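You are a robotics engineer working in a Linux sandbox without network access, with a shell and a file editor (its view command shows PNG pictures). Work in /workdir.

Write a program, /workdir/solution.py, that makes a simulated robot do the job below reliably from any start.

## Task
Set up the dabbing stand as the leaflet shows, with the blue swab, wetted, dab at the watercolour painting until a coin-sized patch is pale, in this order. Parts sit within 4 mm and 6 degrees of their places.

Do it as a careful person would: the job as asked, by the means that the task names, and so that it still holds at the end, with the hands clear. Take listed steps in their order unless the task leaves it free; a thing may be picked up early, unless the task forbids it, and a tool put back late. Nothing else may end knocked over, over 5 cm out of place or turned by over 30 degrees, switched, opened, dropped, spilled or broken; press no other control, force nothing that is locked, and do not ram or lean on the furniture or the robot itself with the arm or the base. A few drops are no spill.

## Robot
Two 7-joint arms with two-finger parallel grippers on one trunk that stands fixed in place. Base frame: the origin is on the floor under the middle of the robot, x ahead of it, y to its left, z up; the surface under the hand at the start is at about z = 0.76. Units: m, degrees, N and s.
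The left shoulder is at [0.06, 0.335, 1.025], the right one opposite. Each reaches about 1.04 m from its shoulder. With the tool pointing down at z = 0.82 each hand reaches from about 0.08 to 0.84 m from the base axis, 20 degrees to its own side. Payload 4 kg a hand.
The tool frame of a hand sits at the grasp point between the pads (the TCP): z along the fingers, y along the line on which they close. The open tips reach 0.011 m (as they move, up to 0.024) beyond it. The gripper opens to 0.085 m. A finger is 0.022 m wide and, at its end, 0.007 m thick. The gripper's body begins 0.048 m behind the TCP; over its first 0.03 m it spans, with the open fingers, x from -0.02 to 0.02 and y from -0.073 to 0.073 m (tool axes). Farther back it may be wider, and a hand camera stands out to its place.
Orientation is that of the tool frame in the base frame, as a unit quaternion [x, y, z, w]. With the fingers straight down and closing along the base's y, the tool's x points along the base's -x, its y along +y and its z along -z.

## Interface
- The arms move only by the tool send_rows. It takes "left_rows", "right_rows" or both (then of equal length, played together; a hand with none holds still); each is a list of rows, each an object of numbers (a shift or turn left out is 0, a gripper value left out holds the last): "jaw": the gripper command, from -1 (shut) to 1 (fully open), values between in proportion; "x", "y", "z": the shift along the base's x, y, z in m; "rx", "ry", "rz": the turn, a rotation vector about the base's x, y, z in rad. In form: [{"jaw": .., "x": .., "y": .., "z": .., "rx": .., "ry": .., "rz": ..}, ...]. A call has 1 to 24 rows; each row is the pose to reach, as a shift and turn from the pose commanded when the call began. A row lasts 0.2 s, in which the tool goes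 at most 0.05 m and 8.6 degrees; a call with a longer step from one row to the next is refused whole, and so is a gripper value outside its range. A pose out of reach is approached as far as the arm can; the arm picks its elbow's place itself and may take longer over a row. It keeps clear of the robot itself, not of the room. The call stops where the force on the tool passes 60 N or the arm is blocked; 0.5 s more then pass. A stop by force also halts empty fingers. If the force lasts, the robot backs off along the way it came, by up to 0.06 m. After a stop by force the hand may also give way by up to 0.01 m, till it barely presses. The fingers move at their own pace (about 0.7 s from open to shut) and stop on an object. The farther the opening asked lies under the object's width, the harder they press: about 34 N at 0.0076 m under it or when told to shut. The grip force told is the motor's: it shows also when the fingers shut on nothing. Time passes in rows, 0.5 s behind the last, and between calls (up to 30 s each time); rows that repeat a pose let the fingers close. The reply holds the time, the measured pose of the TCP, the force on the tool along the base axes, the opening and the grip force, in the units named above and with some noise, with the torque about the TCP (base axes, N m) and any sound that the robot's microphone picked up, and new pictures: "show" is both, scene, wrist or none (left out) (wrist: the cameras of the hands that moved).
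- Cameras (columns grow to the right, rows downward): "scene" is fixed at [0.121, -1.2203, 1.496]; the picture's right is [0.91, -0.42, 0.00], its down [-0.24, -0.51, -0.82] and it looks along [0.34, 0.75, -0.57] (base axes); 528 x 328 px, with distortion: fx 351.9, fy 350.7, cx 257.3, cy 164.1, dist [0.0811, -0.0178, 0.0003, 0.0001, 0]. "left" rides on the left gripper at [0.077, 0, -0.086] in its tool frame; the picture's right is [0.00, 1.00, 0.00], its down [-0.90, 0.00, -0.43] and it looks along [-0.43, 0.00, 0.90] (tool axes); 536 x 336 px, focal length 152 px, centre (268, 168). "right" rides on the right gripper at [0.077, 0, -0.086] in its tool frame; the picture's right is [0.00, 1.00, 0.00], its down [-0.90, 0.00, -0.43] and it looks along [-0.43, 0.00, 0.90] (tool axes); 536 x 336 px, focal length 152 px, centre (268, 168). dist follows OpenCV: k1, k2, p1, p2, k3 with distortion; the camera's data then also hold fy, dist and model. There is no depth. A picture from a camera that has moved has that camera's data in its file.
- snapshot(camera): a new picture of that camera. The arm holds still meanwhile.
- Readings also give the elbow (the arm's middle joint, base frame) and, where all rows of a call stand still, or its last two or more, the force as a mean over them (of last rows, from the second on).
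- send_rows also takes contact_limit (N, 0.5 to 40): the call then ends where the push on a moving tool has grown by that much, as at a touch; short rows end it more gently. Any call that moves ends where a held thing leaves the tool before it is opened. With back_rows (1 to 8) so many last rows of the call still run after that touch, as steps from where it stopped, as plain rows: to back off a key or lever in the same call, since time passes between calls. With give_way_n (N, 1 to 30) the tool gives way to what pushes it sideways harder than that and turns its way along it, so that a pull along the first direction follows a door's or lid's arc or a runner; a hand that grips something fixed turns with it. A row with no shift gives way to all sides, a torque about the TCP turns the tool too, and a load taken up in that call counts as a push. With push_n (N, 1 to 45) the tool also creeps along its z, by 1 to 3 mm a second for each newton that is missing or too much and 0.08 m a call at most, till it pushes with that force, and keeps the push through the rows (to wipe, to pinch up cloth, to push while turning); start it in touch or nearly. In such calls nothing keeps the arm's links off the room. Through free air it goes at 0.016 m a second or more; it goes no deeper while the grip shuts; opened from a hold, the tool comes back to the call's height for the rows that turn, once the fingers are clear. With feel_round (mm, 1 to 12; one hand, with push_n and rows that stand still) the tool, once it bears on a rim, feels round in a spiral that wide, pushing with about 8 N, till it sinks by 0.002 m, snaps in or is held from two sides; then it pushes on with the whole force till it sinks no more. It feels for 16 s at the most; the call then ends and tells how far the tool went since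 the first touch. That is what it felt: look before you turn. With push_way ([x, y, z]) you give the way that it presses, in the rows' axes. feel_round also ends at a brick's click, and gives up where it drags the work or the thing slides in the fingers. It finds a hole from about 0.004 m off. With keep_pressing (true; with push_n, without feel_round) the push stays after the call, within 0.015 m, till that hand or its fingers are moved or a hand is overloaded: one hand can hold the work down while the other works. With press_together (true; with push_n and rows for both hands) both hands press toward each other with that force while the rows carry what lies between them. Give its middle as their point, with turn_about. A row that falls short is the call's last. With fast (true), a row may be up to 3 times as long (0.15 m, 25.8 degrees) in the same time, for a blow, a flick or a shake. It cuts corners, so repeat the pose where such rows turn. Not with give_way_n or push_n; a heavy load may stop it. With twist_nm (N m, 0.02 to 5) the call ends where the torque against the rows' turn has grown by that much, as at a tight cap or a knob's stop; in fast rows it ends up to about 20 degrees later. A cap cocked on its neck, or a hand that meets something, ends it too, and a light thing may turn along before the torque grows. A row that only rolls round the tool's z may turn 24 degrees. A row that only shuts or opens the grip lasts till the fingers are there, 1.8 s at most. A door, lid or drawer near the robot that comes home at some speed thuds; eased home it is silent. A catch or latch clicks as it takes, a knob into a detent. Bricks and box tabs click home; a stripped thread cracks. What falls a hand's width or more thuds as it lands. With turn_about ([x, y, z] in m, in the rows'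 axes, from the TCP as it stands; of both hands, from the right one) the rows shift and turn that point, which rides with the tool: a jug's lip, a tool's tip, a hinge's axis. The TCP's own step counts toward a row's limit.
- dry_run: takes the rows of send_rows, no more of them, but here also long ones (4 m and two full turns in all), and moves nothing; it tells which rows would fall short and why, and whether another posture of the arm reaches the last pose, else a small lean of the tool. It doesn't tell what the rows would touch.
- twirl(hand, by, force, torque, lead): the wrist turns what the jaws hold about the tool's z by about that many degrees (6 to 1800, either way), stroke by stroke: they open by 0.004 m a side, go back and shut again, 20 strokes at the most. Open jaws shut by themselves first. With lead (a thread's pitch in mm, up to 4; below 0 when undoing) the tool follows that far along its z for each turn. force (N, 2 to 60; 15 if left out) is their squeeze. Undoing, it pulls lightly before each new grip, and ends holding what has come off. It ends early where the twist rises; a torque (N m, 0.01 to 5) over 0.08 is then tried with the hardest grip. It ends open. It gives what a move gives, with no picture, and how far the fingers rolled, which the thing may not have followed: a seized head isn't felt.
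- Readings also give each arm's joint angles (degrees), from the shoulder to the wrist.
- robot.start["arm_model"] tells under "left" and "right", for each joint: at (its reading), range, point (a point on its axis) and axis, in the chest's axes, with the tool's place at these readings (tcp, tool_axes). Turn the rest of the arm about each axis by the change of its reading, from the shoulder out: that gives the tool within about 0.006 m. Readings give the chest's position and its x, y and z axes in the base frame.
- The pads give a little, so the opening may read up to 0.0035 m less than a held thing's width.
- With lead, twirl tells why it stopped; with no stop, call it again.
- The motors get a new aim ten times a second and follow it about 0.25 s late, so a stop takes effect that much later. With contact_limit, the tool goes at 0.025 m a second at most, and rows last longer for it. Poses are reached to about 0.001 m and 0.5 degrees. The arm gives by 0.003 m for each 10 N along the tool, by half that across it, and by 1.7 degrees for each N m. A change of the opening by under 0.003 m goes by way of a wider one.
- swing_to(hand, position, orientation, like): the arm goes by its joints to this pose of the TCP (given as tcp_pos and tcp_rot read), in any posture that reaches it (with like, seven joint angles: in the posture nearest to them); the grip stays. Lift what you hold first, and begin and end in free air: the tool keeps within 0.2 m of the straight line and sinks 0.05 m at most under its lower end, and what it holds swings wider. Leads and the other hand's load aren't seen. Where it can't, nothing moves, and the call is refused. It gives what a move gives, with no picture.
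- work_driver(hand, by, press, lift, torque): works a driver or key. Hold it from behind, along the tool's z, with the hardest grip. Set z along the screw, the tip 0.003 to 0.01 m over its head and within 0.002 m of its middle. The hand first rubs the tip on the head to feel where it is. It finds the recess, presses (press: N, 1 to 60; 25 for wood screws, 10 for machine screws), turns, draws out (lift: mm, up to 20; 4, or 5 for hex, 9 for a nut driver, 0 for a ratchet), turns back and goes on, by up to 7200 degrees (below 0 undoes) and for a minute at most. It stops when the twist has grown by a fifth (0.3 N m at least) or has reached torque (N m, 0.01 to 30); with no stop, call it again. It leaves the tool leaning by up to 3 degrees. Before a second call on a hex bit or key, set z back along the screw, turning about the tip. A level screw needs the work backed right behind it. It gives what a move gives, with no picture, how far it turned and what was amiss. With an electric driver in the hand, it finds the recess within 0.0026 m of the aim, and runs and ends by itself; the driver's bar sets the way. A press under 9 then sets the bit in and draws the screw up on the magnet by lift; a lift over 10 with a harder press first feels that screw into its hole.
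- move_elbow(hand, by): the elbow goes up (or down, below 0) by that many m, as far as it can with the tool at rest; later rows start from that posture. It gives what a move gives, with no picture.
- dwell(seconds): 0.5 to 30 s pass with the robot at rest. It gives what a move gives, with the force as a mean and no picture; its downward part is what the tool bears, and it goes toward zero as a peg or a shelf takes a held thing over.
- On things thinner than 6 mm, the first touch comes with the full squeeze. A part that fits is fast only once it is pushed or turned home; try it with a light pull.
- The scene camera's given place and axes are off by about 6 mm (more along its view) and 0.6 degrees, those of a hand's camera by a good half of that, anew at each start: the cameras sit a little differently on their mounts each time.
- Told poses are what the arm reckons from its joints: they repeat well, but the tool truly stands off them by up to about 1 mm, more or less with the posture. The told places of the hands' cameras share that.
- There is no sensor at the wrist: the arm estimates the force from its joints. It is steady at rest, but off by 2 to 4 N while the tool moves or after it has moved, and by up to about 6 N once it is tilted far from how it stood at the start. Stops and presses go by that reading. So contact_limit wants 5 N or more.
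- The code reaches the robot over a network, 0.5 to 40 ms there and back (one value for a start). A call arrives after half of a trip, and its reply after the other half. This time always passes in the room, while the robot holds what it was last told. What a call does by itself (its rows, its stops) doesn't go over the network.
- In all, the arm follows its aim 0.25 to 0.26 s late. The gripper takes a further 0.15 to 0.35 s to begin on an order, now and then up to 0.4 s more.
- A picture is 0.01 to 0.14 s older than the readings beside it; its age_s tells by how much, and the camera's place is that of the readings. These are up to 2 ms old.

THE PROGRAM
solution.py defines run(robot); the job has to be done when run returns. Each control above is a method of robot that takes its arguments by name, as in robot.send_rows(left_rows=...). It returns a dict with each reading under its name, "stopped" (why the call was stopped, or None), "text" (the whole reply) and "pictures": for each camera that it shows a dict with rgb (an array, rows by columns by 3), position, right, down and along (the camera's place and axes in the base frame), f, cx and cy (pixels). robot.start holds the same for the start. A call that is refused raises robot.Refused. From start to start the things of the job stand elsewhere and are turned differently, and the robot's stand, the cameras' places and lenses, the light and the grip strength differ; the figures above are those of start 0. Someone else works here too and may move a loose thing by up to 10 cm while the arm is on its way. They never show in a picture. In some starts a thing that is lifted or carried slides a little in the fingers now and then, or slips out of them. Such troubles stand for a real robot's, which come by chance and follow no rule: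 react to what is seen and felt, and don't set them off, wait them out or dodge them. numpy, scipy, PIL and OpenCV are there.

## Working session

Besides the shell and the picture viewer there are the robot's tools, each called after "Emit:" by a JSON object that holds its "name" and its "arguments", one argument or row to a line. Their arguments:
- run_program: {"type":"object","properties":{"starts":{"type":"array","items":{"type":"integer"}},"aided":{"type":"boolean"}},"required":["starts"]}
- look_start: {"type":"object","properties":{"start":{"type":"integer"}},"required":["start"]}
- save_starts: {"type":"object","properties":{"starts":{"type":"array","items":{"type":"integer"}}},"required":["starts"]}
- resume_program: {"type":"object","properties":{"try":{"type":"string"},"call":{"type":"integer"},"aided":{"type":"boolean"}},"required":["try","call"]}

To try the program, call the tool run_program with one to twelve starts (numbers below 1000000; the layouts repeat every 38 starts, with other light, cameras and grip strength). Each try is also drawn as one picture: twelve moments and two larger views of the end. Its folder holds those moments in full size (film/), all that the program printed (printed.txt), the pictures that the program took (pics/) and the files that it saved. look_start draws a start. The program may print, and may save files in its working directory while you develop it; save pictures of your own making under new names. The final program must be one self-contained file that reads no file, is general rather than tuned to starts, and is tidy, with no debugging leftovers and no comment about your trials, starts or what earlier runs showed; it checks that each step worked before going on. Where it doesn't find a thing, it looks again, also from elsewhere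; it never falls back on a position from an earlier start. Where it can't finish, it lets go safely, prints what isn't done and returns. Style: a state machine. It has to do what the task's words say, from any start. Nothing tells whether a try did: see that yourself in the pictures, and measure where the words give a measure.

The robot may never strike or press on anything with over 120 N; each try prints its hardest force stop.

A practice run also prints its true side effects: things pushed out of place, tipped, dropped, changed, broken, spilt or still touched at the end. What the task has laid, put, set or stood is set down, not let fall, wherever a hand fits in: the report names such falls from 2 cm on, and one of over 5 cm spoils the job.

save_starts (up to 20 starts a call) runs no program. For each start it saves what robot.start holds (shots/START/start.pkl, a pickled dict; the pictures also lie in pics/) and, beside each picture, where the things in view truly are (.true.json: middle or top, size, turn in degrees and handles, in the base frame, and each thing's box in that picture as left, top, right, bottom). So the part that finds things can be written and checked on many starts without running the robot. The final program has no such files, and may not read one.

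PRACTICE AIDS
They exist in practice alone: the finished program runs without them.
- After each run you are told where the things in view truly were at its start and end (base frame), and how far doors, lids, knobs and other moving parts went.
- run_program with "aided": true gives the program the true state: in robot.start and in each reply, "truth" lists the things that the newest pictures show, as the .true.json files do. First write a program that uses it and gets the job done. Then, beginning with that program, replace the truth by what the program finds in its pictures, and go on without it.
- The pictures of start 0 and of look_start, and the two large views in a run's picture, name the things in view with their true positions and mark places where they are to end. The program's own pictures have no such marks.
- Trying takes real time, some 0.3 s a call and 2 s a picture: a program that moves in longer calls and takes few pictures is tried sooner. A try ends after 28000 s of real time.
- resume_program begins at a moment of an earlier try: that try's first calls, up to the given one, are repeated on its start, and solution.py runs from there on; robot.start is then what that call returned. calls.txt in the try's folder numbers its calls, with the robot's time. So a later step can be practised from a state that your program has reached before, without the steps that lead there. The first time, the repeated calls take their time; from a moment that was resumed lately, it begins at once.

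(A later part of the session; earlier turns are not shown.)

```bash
CARRY_HEIGHT = TABLE + 0.075    # of the foot of what is carried: over the cups in the stand
FINGER_ROOM = 0.020             # by which the fingers open wider than a part

# Places to look from: x, y toward the arm's own side, z, yaw toward that side, tilt.
NEAR_LOOKOUTS = ((0.40, 0.22, 1.06, 0, 0), (0.46, 0.04, 1.06, 20, 0), (0.34, 0.42, 1.08, 45, 0))
FAR_LOOKOUTS = ((0.56, 0.20, 1.08, 0, 15), (0.56, 0.02, 1.06, 0, 15), (0.48, 0.42, 1.10, 30, 15))

SWAB_TILT = 35.0        # the fingers slant, so that they hold the stick alone and the camera sees the tip
SWAB_HOLD = 0.040       # from the swab's foot to the fingertips
STICK = 0.0028          # its thickness
DAB_PITCH, PATCH_RADIUS = 0.00305, 0.0135
DAB_DEPTH, DAB_LIFT = 0.0005, 0.004
PALE = 0.45             # the share of the colour that has to be gone
COIN = 0.022            # the least width of the pale patch
MAP_CELL = 0.001


def dab_rounds():
    """Seven interleaved rounds of dabs that together cover the patch evenly, as offsets from its middle."""
    rounds = [[] for _ in range(7)]
    for i in range(-6, 7):
        for j in range(-6, 7):
            offset = DAB_PITCH * (i * heading(0) + j * heading(60))
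            if np.linalg.norm(offset) < PATCH_RADIUS:
                rounds[(i + 3 * j) % 7].append(offset)
    return [short_tour(offsets, PATCH_RADIUS * heading(137 * k)) for k, offsets in enumerate(rounds)]


def short_tour(points, start):
    rest, tour = list(points), [start]
    while rest:
        tour.append(rest.pop(int(np.argmin([apart(point, tour[-1]) for point in rest]))))
    return tour[1:]


@dataclass
class Load:
    """What a hand holds."""
    thing: object
    width: float
    taken: Stance           # where the hand closed on it
    offset: np.ndarray      # from the TCP to a part's top or the swab's foot, in the axes of the hand's heading
    yaw: float = 0.0        # the hand's yaw for setting it in
    mark: float = 0.0       # its height as the camera saw it at first, to tell a slide by
    slide: float = 0.0

    def place_for(self, stance_place, yaw):
        return stance_place + about_z(yaw) @ self.offset - self.slide * UP

    def stance_for(self, place, yaw):
        return Stance(place - self.place_for(np.zeros(3), yaw), yaw, self.taken.tilt)


class Job:
    """A state machine: each state does one step, checks it, and returns the next state."""

    def __init__(self, robot):
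        self.robot = robot
        self.left, self.right = Arm(robot, "left"), Arm(robot, "right")
        self.arm = None         # the arm at work; the other one is parked
        self.ready = False
        self.where = {}
        self.mistaken = []
        self.calibrated = set()
        self.seated = []
        self.stand_checked = False
        self.load = None
        self.patch = self.patch_stance = self.patch_before = None
        self.rounds = dab_rounds()
        self.touch_ups = 0
        self.paper = TABLE + PAINTING.height
        self.swab_yaws = {}
        self.swab_used = self.swab_out = self.pale = False
        self.setbacks = Counter()

    def run(self):
        state = self.get_ready
        while state:
            try:
                state = state()
            except (Setback, self.robot.Refused) as trouble:
                print(f"{state.__name__}: {trouble}")
                step = state.__name__, len(self.seated)
                self.setbacks[step] += 1
                state = self.decide if self.setbacks[step] <= 5 else self.give_up

    # ---- shared steps

    def use(self, arm):
        """Parks the other arm and brings this one home."""
        if self.arm not in (None, arm):
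            self.arm.withdraw(self.arm.parked)
        self.arm = arm
        arm.go_home()
        return arm

    def seat(self, part, stand=None):
        stand = self.where[STAND] if stand is None else stand
        return np.r_[placed(np.r_[SEATS[part], part.height - SEAT_DEPTH], stand), stand[3]]

    def look_for(self, thing, arms, lookouts):
        """Looks from one place after the other till the thing shows."""
        for k in range(len(lookouts)):
            x, y, z, yaw, tilt = lookouts[(k + sum(other is thing for other, _ in self.mistaken)) % len(lookouts)]
            for arm in arms:
                view = self.use(arm).look(Stance(np.array([x, y * arm.side, z]), yaw * arm.side, tilt))
                self.note(view, [thing])
                if thing in self.where:
                    return
        self.mistaken.clear()
        raise Setback(f"the {thing.name} is nowhere to be seen")

    def note(self, view, things, scores=None):
        """Keeps the best sighting of each thing within reach of the hands."""
        scores = {} if scores is None else scores
        for thing in things:
            for score, pose in search(view, thing, view.place + 0.1 * heading(0), 0.45):
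                if thing is STAND:
                    result = self.fit_stand(view, pose, (0, 180))
                    score, pose = result.match * result.good, result.pose
                far = min(apart(pose, arm.shoulder) for arm in (self.left, self.right))
                known = any(other is thing and apart(pose, place) < 0.025 for other, place in self.mistaken)
                if score > scores.get(thing, 0) and far < (0.74 if thing in SEATS else 0.9) and not known:
                    scores[thing], self.where[thing] = score, pose

    def forget(self, thing):
        self.mistaken.append((thing, self.where.pop(thing)))
        raise Setback(f"the {thing.name} isn't where it seemed to be")

    def fit_stand(self, view, pose, flips=(0,)):
        fits = []
        for flip in flips:
            guess = pose + [0, 0, 0, flip]
            clear = view.without(part.bulk(self.seat(part, guess)) for part in self.seated)
            fits.append(fit([clear], STAND, guess, (0.02, 0.0005, 8), (8, 4, 2, 1.5)))
        return max(fits, key=lambda result: result.match)

    def watch_stand(self, view):
        """Measures the stand anew, also where it was moved; tells how far that is from where it was."""
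        known = self.where[STAND]
        result = self.fit_stand(view, known)
        if result.match < 0.8:
            others = [self.fit_stand(view, pose, (0, 180)) for _, pose in search(view, STAND, known, 0.14)]
            result = max([result] + others, key=lambda each: each.match * each.good)
        if not result.good:
            raise Setback("the stand isn't where it was")
        self.where[STAND] = np.r_[result.pose[:2], TABLE + STAND.height, result.pose[3]]
        return apart(known, result.pose)

    def sits(self, view, part):
        seat = self.seat(part)
        result = fit([view], part, seat, (0.01, 0.0003, 10), (4, 2, 1.5))
        square_on = part.is_round or abs(wrapped(result.pose[3] - seat[3], 180)) < 4
        return result.good and apart(result.pose, seat) < 0.003 and square_on

    def holding(self):
        return abs(self.arm.opening - self.load.width) < 0.0025

    # ---- states: getting ready

    def decide(self):
        if self.load:
            self.arm.follow([self.arm.aim], contact_limit=40)
            if not self.holding():
                print(f"The {self.load.thing.name if self.load.thing else 'swab'} has left the fingers.")
                self.load = None
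        if not self.ready:
            return self.get_ready
        if self.load and self.load.thing:
            return self.seat_part
        if len(self.calibrated) < 2:
            return self.calibrate
        if len(self.seated) < len(SEATS):
            return self.return_swab if self.load else self.pick_part
        if not self.stand_checked:
            return self.check_stand
        if self.patch is None:
            return self.choose_patch
        if self.rounds:
            return self.wet_swab if self.load else self.take_swab
        if not self.pale and self.touch_ups <= 3:
            return self.check_patch
        return self.return_swab if self.load else self.finish

    def get_ready(self):
        scores = {}
        for arm in (self.left, self.right):
            arm.withdraw(arm.home)
        for arm in (self.left, self.right):
            self.use(arm)
            self.note(arm.look(arm.home.at(1.06), opening=0.085), [STAND, *SEATS], scores)
        self.ready = True
        return self.decide

    def calibrate(self):
        """Finds how a hand's camera truly sits, from views of the stand with the hand turned round."""
        arm = self.left if self.right in self.calibrated else self.right
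        if STAND not in self.where:
            self.look_for(STAND, (self.right, self.left), NEAR_LOOKOUTS)
        self.use(arm)
        views = []
        for twist, height in ((15, 0.20), (15, 0.115), (100, 0.14), (180, 0.115)):
            stand = self.where[STAND]
            views.append(arm.look(arm.within_reach(Stance(at_height(stand, TABLE + height), arm.yaw_at(stand, twist)))))
            if len(views) == 1:
                try:
                    self.watch_stand(views[0])
                except Setback:
                    self.forget(STAND)
        result = fit(views, STAND, self.where[STAND], (0.02, 0.0005, 8), (12, 6, 3, 1.5), arm.mount)
        if result.match < 0.8:
            raise Setback("the views of the stand don't agree")
        arm.mount = result.mount
        self.where[STAND] = np.r_[result.pose[:2], TABLE + STAND.height, result.pose[3]]
        self.calibrated.add(arm)
        return self.decide

    # ---- states: setting up the stand

    def crowding(self, stance, width, neighbours):
        """By how much the open fingers come too near the neighbours."""
        half, tip = (width + FINGER_ROOM) / 2, tip_reach(width)
        points = np.vstack([box_corners((-x, 0, x), (-half - y, half + y), (tip - z,)) for x, y, z in
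                            ((0.011, 0, 0), (0.011, 0.008, 0), (0.014, 0.015, 0.02), (0.02, 0.028, 0.04))])
        points = stance.place + points @ stance.axes.T
        gaps = [0.012]
        for thing, pose in neighbours:
            beside = thing.beyond((points - pose[:3]) @ about_z(pose[3]))
            gaps.append(np.maximum(beside, 3 * (points[:, 2] - pose[2])).min())
        return 0.012 - min(gaps)

    def grasp_stance(self, part, pose, yaw, tilt):
        quarters = 0 if part.is_round else round((yaw - pose[3]) / 90)
        width = part.size[0 if quarters % 2 else 1]
        tips = pose[:3] - UP * (part.grip_depth - 0.011 * abs(math.sin(math.radians(tilt))))
        return Stance(tips, yaw, tilt).backed(tip_reach(width)), width

    def plan_grasp(self, arm, part, pose):
        """The yaw to take the part with, the yaw to set it in with, and the hand's tilt."""
        seat = self.seat(part)
        seated = [(other, self.seat(other)) for other in self.seated]
        loose = [(other, self.where[other]) for other in (STAND, *SEATS)
                 if other in self.where and other is not part and other not in self.seated]

        def choices(target, tilt, neighbours):
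            for yaw in target[3] + np.arange(-720, 721, 15 if part.is_round else 90):
                stance, width = self.grasp_stance(part, target, yaw, tilt)
                if 5 <= arm.twist_of(stance) <= 230 and 0.246 < arm.stretch(stance) < 0.725:
                    camera = stance.place + 0.077 * stance.axes[:, 0]
                    yield stance, width, (abs(arm.twist_of(stance) - 50) / 2 + 2000 * max(0.23 - camera[0], 0)
                                          + 15000 * self.crowding(stance, width, neighbours))

        options = []
        for tilt in (0.0, -12.0):
            puts = list(choices(seat, tilt, seated))
            for take, width, cost in choices(pose, tilt, loose + seated):
                fitting = [(cost + more + abs(put.yaw - take.yaw) / 4 + 10 * abs(tilt) + 600 * width, take, put)
                           for put, same, more in puts if same == width]
                options += sorted(fitting, key=lambda option: option[0])[:2]
        for _, take, put in sorted(options, key=lambda option: option[0])[:30]:
            carry = take.place[2] + CARRY_HEIGHT - (pose[2] - part.height)
            if arm.can_pass([take.shifted(0.06 * UP), take, take.at(carry), put.at(carry), put, put.at(carry)]):
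                return take.yaw, put.yaw, take.tilt
        raise Setback(f"the {arm.hand} arm finds no way to take the {part.name} to its recess")

    def pick_part(self):
        part = next(each for each in SEATS if each not in self.seated)
        if part not in self.where:
            self.look_for(part, (self.right, self.left), NEAR_LOOKOUTS)
        pose, seat = self.where[part], self.seat(part)
        arms = sorted((self.right, self.left), key=lambda each: max(apart(pose, each.shoulder),
                                                                    apart(seat, each.shoulder)))
        other_arm = self.setbacks["pick_part", len(self.seated)] >= 4 and apart(pose, arms[1].shoulder) < 0.72
        arm = self.use(arms[other_arm])
        for _ in range(4):
            yaw = arm.yaw_at(pose, 35)
            above = arm.look(arm.within_reach(Stance(at_height(pose, TABLE + 0.17) + 0.04 * heading(yaw), yaw)))
            pose = self.sight_part(above, part, pose)
            take_yaw, put_yaw, tilt = self.plan_grasp(arm, part, pose)
            take, width = self.grasp_stance(part, pose, take_yaw, tilt)
            close = arm.look(take.at(pose[2] + 0.05), opening=width + FINGER_ROOM)
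            result = fit([above, close], part, pose, (0.02, 0.006, 8))
            if not result.good:
                continue
            pose = self.where[part] = result.pose
            take_yaw += 0 if part.is_round else wrapped(pose[3] - take_yaw, 90)
            take, width = self.grasp_stance(part, pose, take_yaw, tilt)
            if self.close_on(arm, part, pose, take, width):
                self.load.yaw = put_yaw
                return self.seat_part
        raise Setback(f"the {part.name} could not be taken")

    def sight_part(self, view, part, rough):
        """The part's pose from above; notes where its neighbours stand too."""
        for other in SEATS:
            if other is not part and other not in self.seated:
                for _, pose in search(view, other, rough, 0.13)[:1]:
                    self.where[other] = fit([view], other, pose, (0.02, 0.003, 15)).pose
        for _, pose in search(view, part, rough, 0.13):
            result = fit([view], part, pose, (0.02, 0.003, 15))
            if result.good:
                self.where[part] = result.pose
                return result.pose
        return self.forget(part)

    def close_on(self, arm, part, pose, take, width):
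        """Comes down round the part and takes it, if it still stands there; else rises again."""
        arm.go(take.at(pose[2] + tip_reach(width) + 0.006))
        if arm.go(take.shifted(at_height(arm.aim.place - arm.tcp, 0)), step=0.005, contact_limit=10, look=True):
            result = fit([arm.view()], part, pose, (0.01, 0.0003, 8), (5, 3, 1.5))
            if result.match > 0.5 and apart(result.pose, pose) < 0.003:
                arm.grip(0.0, look=True)
                offset = (pose[:3] - arm.tcp) @ about_z(take.yaw) * [1, 0, 1]
                self.load = Load(part, width, arm.aim, offset)
                if self.holding():
                    self.load.mark = self.part_in_hand(arm.view()).pose[2] - pose[2]
                    return True
                self.load = None
                arm.grip(width + FINGER_ROOM)
        arm.go(take.at(pose[2] + 0.06))
        return False

    def part_in_hand(self, view):
        """Fits the held part at the height where it shows best."""
        arm, load = self.arm, self.load
        yaw = arm.aim.yaw + 90 * (load.width != load.thing.size[1])
        pose = np.r_[load.place_for(arm.tcp, arm.aim.yaw), yaw]
        fits = [fit([view], load.thing, pose - [0, 0, lower, 0], (0.0, 0.01, 0.0), (3, 1.5))
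                for lower in (0.0, 0.005, 0.010, 0.015)]
        return max(fits, key=lambda result: result.match)

    def watch_load(self, view):
        """Notes how far the part has slid in the fingers, and returns its pose."""
        arm, load = self.arm, self.load
        result = self.part_in_hand(view)
        if result.match > 0.4:
            load.slide += load.place_for(arm.tcp, arm.aim.yaw)[2] + load.mark - result.pose[2]
        return result.pose

    def seat_part(self):
        arm, load = self.arm, self.load
        part, top = load.thing, CARRY_HEIGHT + load.thing.height
        arm.go(arm.aim.at(load.stance_for(top * UP, 0).place[2]), step=0.02)
        for _ in range(3):
            seat = self.seat(part)
            load.yaw += 0 if part.is_round else wrapped(seat[3] - load.yaw, 90)
            view = arm.look(load.stance_for(at_height(seat, top), load.yaw), step=0.035)
            if self.watch_stand(view.without([part.bulk(self.watch_load(view))])) < 0.01:
                break
        seat = self.seat(part)
        load.yaw += 0 if part.is_round else wrapped(seat[3] - load.yaw, 90)
        goal = load.stance_for(seat[:3], load.yaw)
        arm.go(goal.shifted(0.05 * UP))
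        if arm.go(goal.shifted((SEAT_DEPTH + 0.008) * UP), step=0.005, contact_limit=8):
            lag = at_height(arm.aim.place - arm.tcp, 0)
            arm.go(goal.shifted(lag - 0.004 * UP), step=0.003, contact_limit=7, look=True)
        if self.height_over(seat) > 0.003:
            arm.follow([arm.aim] * 3, push_n=10, feel_round=4, look=True)
        if self.height_over(seat) > 0.003:
            raise Setback(f"the {part.name} doesn't go into its recess")
        arm.grip(load.width + 0.012)
        self.load, self.where[part] = None, seat
        view = arm.look(arm.aim.at(seat[2] + 0.055), step=0.025)
        self.watch_stand(view.without([part.bulk(seat)]))
        if not self.sits(view, part):
            raise Setback(f"the {part.name} doesn't sit in its recess")
        self.seated.append(part)
        print(f"The {part.name} sits in its recess.")
        return self.decide

    def height_over(self, seat):
        arm = self.arm
        self.watch_load(arm.view() if arm.reply["pictures"] else arm.look(contact_limit=40))
        if not self.holding():
            raise Setback("the part is no longer held")
        return self.load.place_for(arm.tcp, arm.aim.yaw)[2] - seat[2]

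    def check_stand(self):
        """Looks whether every part still sits, and takes up again any that doesn't."""
        stand = self.where[STAND]
        arm = self.use(self.left if self.load else self.arm)
        for twist in (20, 110):
            yaw = arm.yaw_at(stand, twist)
            view = arm.look(arm.within_reach(Stance(at_height(stand, TABLE + 0.19) + 0.04 * heading(yaw), yaw)))
            self.watch_stand(view)
            astray = [part for part in self.seated if not self.sits(view, part)]
            if not astray:
                self.stand_checked = True
                return self.decide
        self.seated = [part for part in self.seated if part not in astray]
        raise Setback("out of place: " + ", ".join(part.name for part in astray))

    # ---- states: dabbing

    def choose_patch(self):
        """Picks the stretch of the painting that is most evenly coloured and has nothing lying on it."""
        self.where.pop(PAINTING, None)
        self.look_for(PAINTING, (self.right,), FAR_LOOKOUTS)
        arm, painting = self.right, self.where[PAINTING]
        view = arm.look(arm.within_reach(Stance(at_height(painting, TABLE + 0.13), arm.yaw_at(painting, 20))))
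        found = search(view, PAINTING, painting, 0.04)
        if not found:
            self.forget(PAINTING)
        painting = found[0][1]
        places = painting[:3] + square(0.11, MAP_CELL)
        disc = np.uint8(np.linalg.norm(square(PATCH_RADIUS + 0.007, MAP_CELL), axis=-1) < PATCH_RADIUS + 0.007)
        strength = pigment(view, places)
        merit = cv2.erode(strength, disc) + 0.3 * cv2.filter2D(strength, -1, disc / disc.sum())
        merit -= 8 * np.maximum(np.linalg.norm((places - self.left.shoulder)[..., :2], axis=-1) - 0.86, 0)
        merit[PAINTING.beyond((places - painting[:3]) @ about_z(painting[3])) > -0.025] = -np.inf
        patch = places[np.unravel_index(merit.argmax(), merit.shape)]
        self.patch_stance = arm.within_reach(Stance(at_height(patch, TABLE + 0.055), arm.yaw_at(patch, 20)))
        self.patch_before = pigment(arm.look(self.patch_stance), patch + square(0.08, MAP_CELL))
        self.patch = patch
        return self.decide

    def sight_holder(self, arm, height):
        """The holder's pose, seen from above with the TCP that far over the table."""
        if HOLDER not in self.where:
            self.look_for(HOLDER, (arm,), FAR_LOOKOUTS)
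        rough = self.where[HOLDER]
        yaw = arm.yaw_at(rough, 15)
        view = arm.look(arm.within_reach(Stance(at_height(rough, TABLE + height) - 0.03 * heading(yaw), yaw, 8)))
        for _, pose in search(view, HOLDER, rough, 0.12):
            result = fit([view], HOLDER, pose, (0.02, 0.0005, 15))
            if result.good:
                self.where[HOLDER] = result.pose
                return view
        return self.forget(HOLDER)

    def take_swab(self):
        arm = self.use(self.left)
        for _ in range(3):
            above = self.sight_holder(arm, 0.14)
            holder = self.where[HOLDER]
            if not swab_stands(above, holder[:3] - HOLE_DEPTH * UP):
                self.forget(HOLDER)
            yaw = arm.yaw_at(holder, 10)
            hold = UP * SWAB_HOLD + pointing(yaw, SWAB_TILT) @ [0.002, 0, -0.023]
            take = Stance(holder[:3] - HOLE_DEPTH * UP + hold, yaw, SWAB_TILT)
            close = arm.look(take.backed(0.05), opening=0.03)
            result = fit([above, close], HOLDER, holder, (0.01, 0.0005, 8), (4, 2, 1.5))
            foot = at_height(result.pose, TABLE + HOLDER.height - HOLE_DEPTH)
            if result.good and swab_stands(close, foot):
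                break
        else:
            raise Setback("the swab could not be made out")
        self.where[HOLDER] = result.pose
        take = Stance(foot + hold, yaw, SWAB_TILT)
        arm.go(take.backed(0.025))
        if arm.go(take.shifted(arm.aim.place - arm.tcp), step=0.005, contact_limit=8):
            arm.grip(0.0)
        if abs(arm.opening - STICK) > 0.0012:
            arm.grip(0.03)
            arm.go(take.backed(0.06))
            raise Setback("the fingers didn't close on the swab's stick")
        self.load = Load(None, STICK, Stance(arm.tcp, yaw, SWAB_TILT), (foot - arm.tcp) @ about_z(yaw) * [1, 0, 1])
        self.swab_out, self.swab_yaws, self.load.mark = True, {}, COTTON
        arm.go(arm.aim.shifted(0.03 * UP), step=0.008)
        self.load.mark = self.watch_swab(arm.look()) + COTTON
        self.load.slide = 0.0
        return self.wet_swab

    def watch_swab(self, view):
        """Notes how far the swab has slid in the fingers."""
        arm, load = self.arm, self.load
        end = stick_end(view, arm.tcp + about_z(arm.aim.yaw) @ load.offset) if self.holding() else None
        if end is None:
            raise Setback("the swab isn't seen in the fingers")
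        if abs(load.mark - end - load.slide) > 0.0012:
            load.slide = load.mark - end
        return end - load.mark

    def carry_swab(self, goal, station, lowest):
        """Brings the swab's foot over the goal, with a yaw at which the arm can also lower it there."""
        arm, load = self.arm, self.load
        height = CARRY_HEIGHT + 0.01
        risen = arm.aim.at(max(arm.aim.place[2], load.stance_for(height * UP, 0).place[2]))

        def awkwardness(stance):
            low = stance.shifted((lowest - height) * UP)
            return (abs(arm.twist_of(stance) - 15) + 3000 * max(0.33 - arm.stretch(low), 0)
                    + 3000 * max(0.2 - low.wrist[0], 0) + 3000 * max(arm.stretch(stance) - 0.71, 0))

        twists = self.swab_yaws.get(station) or range(-10, 140, 10)
        for stance in sorted((load.stance_for(at_height(goal, height), arm.yaw_at(goal, twist)) for twist in twists),
                             key=awkwardness):
            if arm.can_pass([risen, stance, stance.shifted((lowest - height) * UP)]):
                return arm.look(risen, stance)
        arm.go_home()
        raise Setback("the swab can't be brought there")

    def wet_swab(self):
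        """Rinses a used swab in the yellow cup, and wets it in the blue one."""
        arm = self.left if self.arm is self.left else self.use(self.left)
        for cup, plunges in ((YELLOW_CUP, 2), (BLUE_CUP, 1))[not self.swab_used:]:
            seat = self.seat(cup)
            floor = seat[2] - cup.height
            view = self.carry_swab(seat, cup, floor + 0.02)
            self.watch_swab(view)
            result = fit([view], cup, seat, (0.01, 0.0005, 0), (4, 2, 1.5))
            if result.match < 0.45 or apart(result.pose, seat) > 0.005:
                self.stand_checked = False
                raise Setback(f"the {cup.name} isn't where it was")
            over = arm.aim
            deep = self.load.stance_for(at_height(seat, floor + 0.02), over.yaw)
            stir, drained = 0.011 * deep.axes[:, 1], deep.shifted(0.023 * UP)
            plunge = [deep, deep, deep.shifted(stir), deep.shifted(-stir), deep, drained, drained]
            arm.follow([drained] + plunge * plunges + [drained, over])
        return self.dab

    def feel_paper(self, spot):
        """Lowers the swab in small steps till the hand sinks no more; returns the stance where it just touches."""
        arm, load = self.arm, self.load
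        start = load.stance_for(at_height(spot, self.paper + 0.002), arm.aim.yaw)
        arm.go(start.shifted(0.012 * UP))
        if not arm.go(start, step=0.002, contact_limit=7):
            self.paper = load.place_for(arm.tcp, arm.aim.yaw)[2]
            arm.go(arm.aim.shifted(0.02 * UP))
            raise Setback("the swab met the paper early")
        heights = [arm.tcp[2]]
        while len(heights) < 4 or heights[-4] - heights[-1] > 0.00045:
            if len(heights) > 30:
                raise Setback("the swab doesn't meet the paper")
            arm.follow([arm.aim.shifted(-0.00025 * UP), arm.aim.shifted(-0.0005 * UP)])
            heights.append(arm.tcp[2])
        self.paper = load.place_for(arm.tcp, arm.aim.yaw)[2]
        return start.at(heights[-1])

    def dab(self):
        """One round of light, straight dabs; the swab moves sideways only while it is lifted."""
        arm, offsets = self.arm, self.rounds[0]
        self.watch_swab(self.carry_swab(self.patch + offsets[0], PAINTING, self.paper - 0.004))
        self.swab_used = True
        middle = self.feel_paper(self.patch + offsets[0]).shifted(-offsets[0])
        arm.follow([middle.shifted(offsets.pop(0) + DAB_LIFT * UP)] * 2)
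        profile = (DAB_LIFT, DAB_LIFT, 0.0008, -DAB_DEPTH, -DAB_DEPTH, 0.001, DAB_LIFT, DAB_LIFT)
        while offsets:
            batch, offsets[:] = offsets[:3], offsets[3:]
            if not arm.follow([middle.shifted(offset + z * UP) for offset in batch for z in profile], contact_limit=9):
                break
        early = bool(arm.reply["stopped"])
        if not offsets:
            self.rounds.pop(0)
        arm.go(arm.aim.shifted(0.02 * UP))
        if early or not self.holding():
            raise Setback("a dab did not go as it should")
        return self.wet_swab if self.rounds else self.check_patch

    def check_patch(self):
        """Compares the patch with how it looked before, and plans more dabs where colour is left."""
        arm = self.use(self.right)
        places = square(0.08, MAP_CELL)
        radius = np.linalg.norm(places, axis=-1)
        view = arm.look(self.patch_stance.at(TABLE + 0.13), self.patch_stance)
        left = pigment(view, self.patch + places) / np.maximum(self.patch_before, 0.05)
        gone = 1 - left / np.median(left[(radius > 0.02) & (radius < 0.026)])
        pale = (gone > PALE) & (radius < 0.02)
        width = 2 * MAP_CELL * math.sqrt(pale.sum() / math.pi)
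        middle = places[pale].mean(0) if width > COIN / 2 else np.zeros(3)
        core = np.linalg.norm(places - middle, axis=-1) < COIN / 2 - 0.001
        self.pale = width >= COIN and pale[core].mean() > 0.95
        print(f"The pale patch is {1000 * width:.0f} mm wide; {gone[core].mean():.0%} of its colour is gone.")
        self.touch_ups += 1
        if not self.pale and self.touch_ups <= 3:
            for offsets in dab_rounds():
                self.rounds.append([offset for offset in offsets if np.linalg.norm(offset) < COIN / 2 and
                                    gone[np.linalg.norm(places - middle - offset, axis=-1) < 0.002].mean() < PALE])
            coloured = [offset for offsets in self.rounds for offset in offsets]
            self.rounds = [short_tour(coloured[k:k + 8], middle) for k in range(0, len(coloured), 8)]
        return self.decide

    def return_swab(self):
        arm, load = self.use(self.left), self.load
        above = self.sight_holder(arm, 0.14)
        holder = self.where[HOLDER]
        yaw = arm.yaw_at(holder, 10)
        close = arm.look(load.stance_for(holder[:3] + 0.03 * UP - 0.02 * heading(yaw), yaw))
        self.watch_swab(close)
        result = fit([above, close], HOLDER, holder, (0.01, 0.0005, 8), (4, 2, 1.5))
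        if not result.good:
            raise Setback("the holder could not be made out")
        foot = at_height(result.pose, TABLE + HOLDER.height - HOLE_DEPTH)
        goal = load.stance_for(foot, yaw)
        for offset in [np.zeros(3)] + [0.0017 * heading(yaw + 60 * k) for k in (0, 3, 1, 4, 2, 5)]:
            arm.go(goal.shifted(offset + (HOLE_DEPTH + 0.012) * UP))
            arm.go(goal.shifted(offset + (HOLE_DEPTH + 0.004) * UP), step=0.003, contact_limit=7)
            lag = at_height(arm.aim.place - arm.tcp, 0)
            arm.go(goal.shifted(offset + lag + 0.0005 * UP), step=0.002, contact_limit=6)
            if arm.tcp[2] < goal.place[2] + 0.006:
                break
        else:
            raise Setback("the swab doesn't go into its holder")
        arm.grip(0.03)
        self.load = None
        self.swab_out = not swab_stands(arm.look(arm.aim.backed(0.05), step=0.02), foot)
        self.stand_checked = False
        return self.decide

    # ---- states: ending

    def give_up(self):
        """Sets down what is held, where it was taken."""
        if self.load:
            arm, load = self.left if self.load.thing is None else self.arm, self.load
            try:
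                if arm is not self.arm:
                    self.use(arm)
                arm.withdraw(arm.within_reach(load.taken.at(TABLE + 0.16)))
                arm.go(load.taken.shifted(0.05 * UP))
                arm.go(load.taken.shifted(-0.005 * UP), step=0.003, contact_limit=7)
                arm.grip(max(load.width + 0.012, 0.03))
                self.load = None
            except (Setback, self.robot.Refused) as trouble:
                print(f"Not done: setting down what is held ({trouble}).")
        return self.finish

    def finish(self):
        try:
            if self.arm:
                self.arm.withdraw(self.arm.parked)
        except self.robot.Refused as trouble:
            print(f"Not done: parking the hand ({trouble}).")
        undone = [f"the {part.name} isn't in the stand" for part in SEATS if part not in self.seated]
        undone += ["the patch isn't pale"] * (not self.pale) + ["the swab isn't back in its holder"] * self.swab_out
        print("Not done: " + "; ".join(undone) + "." if undone else "The job is done.")
        return None


def run(robot):
    Job(robot).run()
E
cat > tail.py <<'E'


# ======== dev only
import pickle, sys, inspect
STOP_AT=None
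class Rec:
    def __init__(s,r):
        s.r=r; s.start=r.start; s.Refused=r.Refused; s.log=[]; s.tag='start'; s.calls=[]; s.note('start',{},r.start)
    def note(s,n,k,o):
        f=[x.function for x in inspect.stack(0)[2:12] if x.function not in('run','<lambda>','follow','<module>','_run')]
        tag='/'.join(f[::-1][-4:])
        s.calls.append((n,tag,{a:b for a,b in k.items() if not a.endswith('rows')},{a:b for a,b in o.items() if a not in('pictures','truth','text')},o['text'][:260] if o.get('stopped') or n=='dry_run' or 'push_n' in k else ''))
        if o.get('pictures'): s.log.append((tag,{a:b for a,b in o.items() if a!='text'},len(s.calls)-1))
        return o
    def __getattr__(s,n):
        f=getattr(s.r,n)
        return lambda **k: s.note(n,k,f(**k))
FITS=[]
_fit=fit
def fit(views,thing,*a,**k):
    r=_fit(views,thing,*a,**k); FITS.append((len(REC.calls)-1,sys._getframe(1).f_code.co_name,thing.name,len(views),r.pose.copy(),r.match,r.visible)); return r
def run(robot):
    global REC
    REC=r=Rec(robot); j=Job(r)
    if STOP_AT: setattr(j,STOP_AT,j.finish)
    try: j.run()
    finally: pickle.dump({'log':r.log,'calls':r.calls,'fits':FITS,'mount':{a.hand:a.mount for a in(j.left,j.right)},'patch':j.patch},open('rec.pkl','wb'))
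E
cat > mk.sh <<'E'
#!/bin/bash
# mk.sh final | dev [STOP_AT] [extra.py]
cd /workdir/dev
if [ "$1" = final ]; then cat vis.py motion.py job.py > ../solution.py
else cat vis.py motion.py job.py tail.py $3 > ../solution.py; [ -n "$2" ] && sed -i "s/^STOP_AT=None/STOP_AT='$2'/" ../solution.py; fi
python3 -c "import sys;sys.path.insert(0,'/workdir');sys.dont_write_bytecode=True;import solution" && echo built
E
chmod +x mk.sh; ./mk.sh dev
cat > t10.py <<'E'
from u import *
from vis import *
np.set_printoptions(precision=3,suppress=True,linewidth=170)
def tp(o,n):
    t=[t for t in o['truth'] if t['name']==n][0]; return np.array([*t['centre'][:2],t.get('foot_top_z',[0,0])[1],t.get('yaw',0)])
for st in (1,8,14,26):
    L=load(f'014_start{st}')
    for t,o in L:
        if t in('far','swab far','swab near'):
            v=View(o,'left',np.zeros(6)); tr=tp(o,'stone swab holder'); F=search(v,HOLDER,v.place+[.1,0,0],.45)
            f=fit([v],HOLDER,F[0][1],(.02,.0005,15)) if F else None
            print(st,t,[(round(s,2),round(apart(p,tr),3)) for s,p in F],f and (round(f.match,2),(f.pose-tr)[:2],swab_stands(v,f.pose[:3]-.018*UP),np.median(along_swab(v,f.pose[:3]-.018*UP,np.arange(.025,.052,.001),.007))))
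        if t=='paint far':
            v=View(o,'right',np.zeros(6)); print(st,t,search(v,PAINTING,v.place+[.1,0,0],.45))
for run in ('013_start0','013_start38','013_start76','013_start228'):
    for t,o in load(run):
        if t in('lift','dirty','clean'):
            v=View(o,'left',np.zeros(6)); R=Rotation.from_quat(o['left_tcp_rot']).as_matrix(); foot=np.array(o['left_tcp_pos'])-(UP*.04+R@[.002,0,-.023])
            if t=='lift': cal=-(np.argmax([np.mean(along_swab(v,foot+R[:,1]*d,np.arange(.018,.028,.001),0)) for d in np.arange(-.008,.008,.0005)])*.0005-.008)
            foot=foot-cal*R[:,1]
            print(run,t,stick_end(v,foot),along_swab(v,foot,np.arange(0,.034,.003),.001))
E
python3 t10.py
```

```text
built
1 far [(0.61, 0.005), (0.46, 0.302), (0.34, 0.379)] (1.0, array([0.001, 0.002]), np.False_, np.float32(0.05348408))
1 far [(0.51, 0.005), (0.44, 0.299), (0.43, 0.346)] (0.97, array([0.001, 0.002]), np.False_, np.float32(0.101333365))
1 swab far [(0.71, 0.002), (0.32, 0.216), (0.3, 0.31)] (1.0, array([-0.004,  0.001]), np.False_, np.float32(0.05268506))
1 swab near [(0.62, 0.007), (0.26, 0.29)] (0.77, array([ 0.004, -0.006]), np.True_, np.float32(0.14763178))
1 paint far [(0.9065759778022766, array([ 0.678, -0.108,  0.761,  0.   ]))]
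1 paint far [(0.8694742321968079, array([ 0.678, -0.107,  0.761,  0.   ]))]
8 far [(0.7, 0.005), (0.39, 0.284), (0.38, 0.362)] (1.0, array([-0.001,  0.003]), np.False_, np.float32(0.0043367613))
8 far [(0.66, 0.01), (0.39, 0.279), (0.37, 0.277)] (1.0, array([-0.004,  0.002]), np.False_, np.float32(-0.02365677))
8 swab far [(0.65, 0.012), (0.58, 0.09), (0.55, 0.171)] (1.0, array([-0.004,  0.003]), np.False_, np.float32(0.036358163))
8 swab near [(0.62, 0.011), (0.36, 0.131), (0.34, 0.295)] (0.98, array([-0.004,  0.003]), np.False_, np.float32(0.06412596))
8 paint far [(0.8912607431411743, array([ 0.728, -0.144,  0.761,  0.   ]))]
8 paint far [(0.8456017971038818, array([ 0.722, -0.15 ,  0.761,  0.   ]))]
14 far [(0.67, 0.008), (0.45, 0.294), (0.36, 0.304)] (0.98, array([-0.002, -0.004]), np.False_, np.float32(0.089463174))
14 far [(0.63, 0.007), (0.45, 0.292), (0.4, 0.341)] (1.0, array([ 0.002, -0.004]), np.True_, np.float32(0.17257608))
14 swab far [(0.63, 0.009), (0.43, 0.182), (0.43, 0.103)] (1.0, array([-0.   , -0.002]), np.True_, np.float32(0.16434772))
14 swab near [(0.63, 0.01), (0.3, 0.31), (0.3, 0.145)] (1.0, array([-0.   , -0.002]), np.True_, np.float32(0.1646652))
14 paint far [(0.7844352722167969, array([ 0.674, -0.103,  0.761,  0.   ]))]
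14 paint far [(0.7171030044555664, array([ 0.681, -0.104,  0.761,  0.   ]))]
26 far [(0.45, 0.299), (0.41, 0.297), (0.36, 0.342)] (0.43, array([ 0.058, -0.294]), np.False_, np.float32(0.022224246))
26 far [(0.78, 0.008), (0.41, 0.297), (0.39, 0.296)] (0.72, array([ 0.002, -0.004]), np.False_, np.float32(0.0))
26 swab far [(0.83, 0.006), (0.42, 0.295), (0.4, 0.333)] (0.98, array([ 0.003, -0.005]), np.False_, np.float32(0.01284044))
26 swab near [(0.85, 0.005), (0.48, 0.24), (0.4, 0.33)] (0.98, array([ 0.003, -0.006]), np.False_, np.float32(0.040074177))
26 paint far [(0.8952848315238953, array([0.674, 0.001, 0.761, 0.   ]))]
26 paint far [(0.8324316143989563, array([0.674, 0.001, 0.761, 0.   ]))]
013_start0 lift 0.017000000000000022 [-0.315 -0.077 -0.065 -0.062 -0.069 -0.04   0.215  0.292  0.264  0.207  0.062  0.02 ]
013_start38 lift 0.016750000000000022 [-0.33  -0.046 -0.04  -0.038 -0.041 -0.035  0.301  0.343  0.338  0.353  0.371  0.303]
013_start76 lift None [-0.182 -0.079 -0.069 -0.069 -0.085 -0.017  0.21   0.181  0.144  0.081  0.098 -0.015]
013_start228 lift 0.01425000000000002 [-0.133 -0.105 -0.097 -0.085 -0.053  0.143  0.233  0.234  0.192  0.156 -0.072 -0.164]
013_start228 dirty None [-0.208 -0.214 -0.232 -0.226 -0.158  0.066  0.157  0.16  -0.009 -0.159 -0.003 -0.093]
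013_start228 clean None [-0.103 -0.103 -0.111 -0.114 -0.087  0.071  0.129  0.14   0.012 -0.195 -0.007 -0.015]
013_start228 dirty None [-0.204 -0.208 -0.215 -0.209 -0.15   0.058  0.157  0.173  0.024 -0.173 -0.037 -0.08 ]
013_start228 clean None [-0.119 -0.121 -0.131 -0.128 -0.091  0.045  0.09   0.101  0.012 -0.189 -0.021 -0.063]
013_start228 dirty None [-0.162 -0.17  -0.181 -0.176 -0.105  0.104  0.154  0.158 -0.013 -0.181  0.009 -0.084]
013_start228 clean None [-0.137 -0.144 -0.15  -0.154 -0.102  0.051  0.103  0.095 -0.016 -0.204  0.015 -0.039]
```

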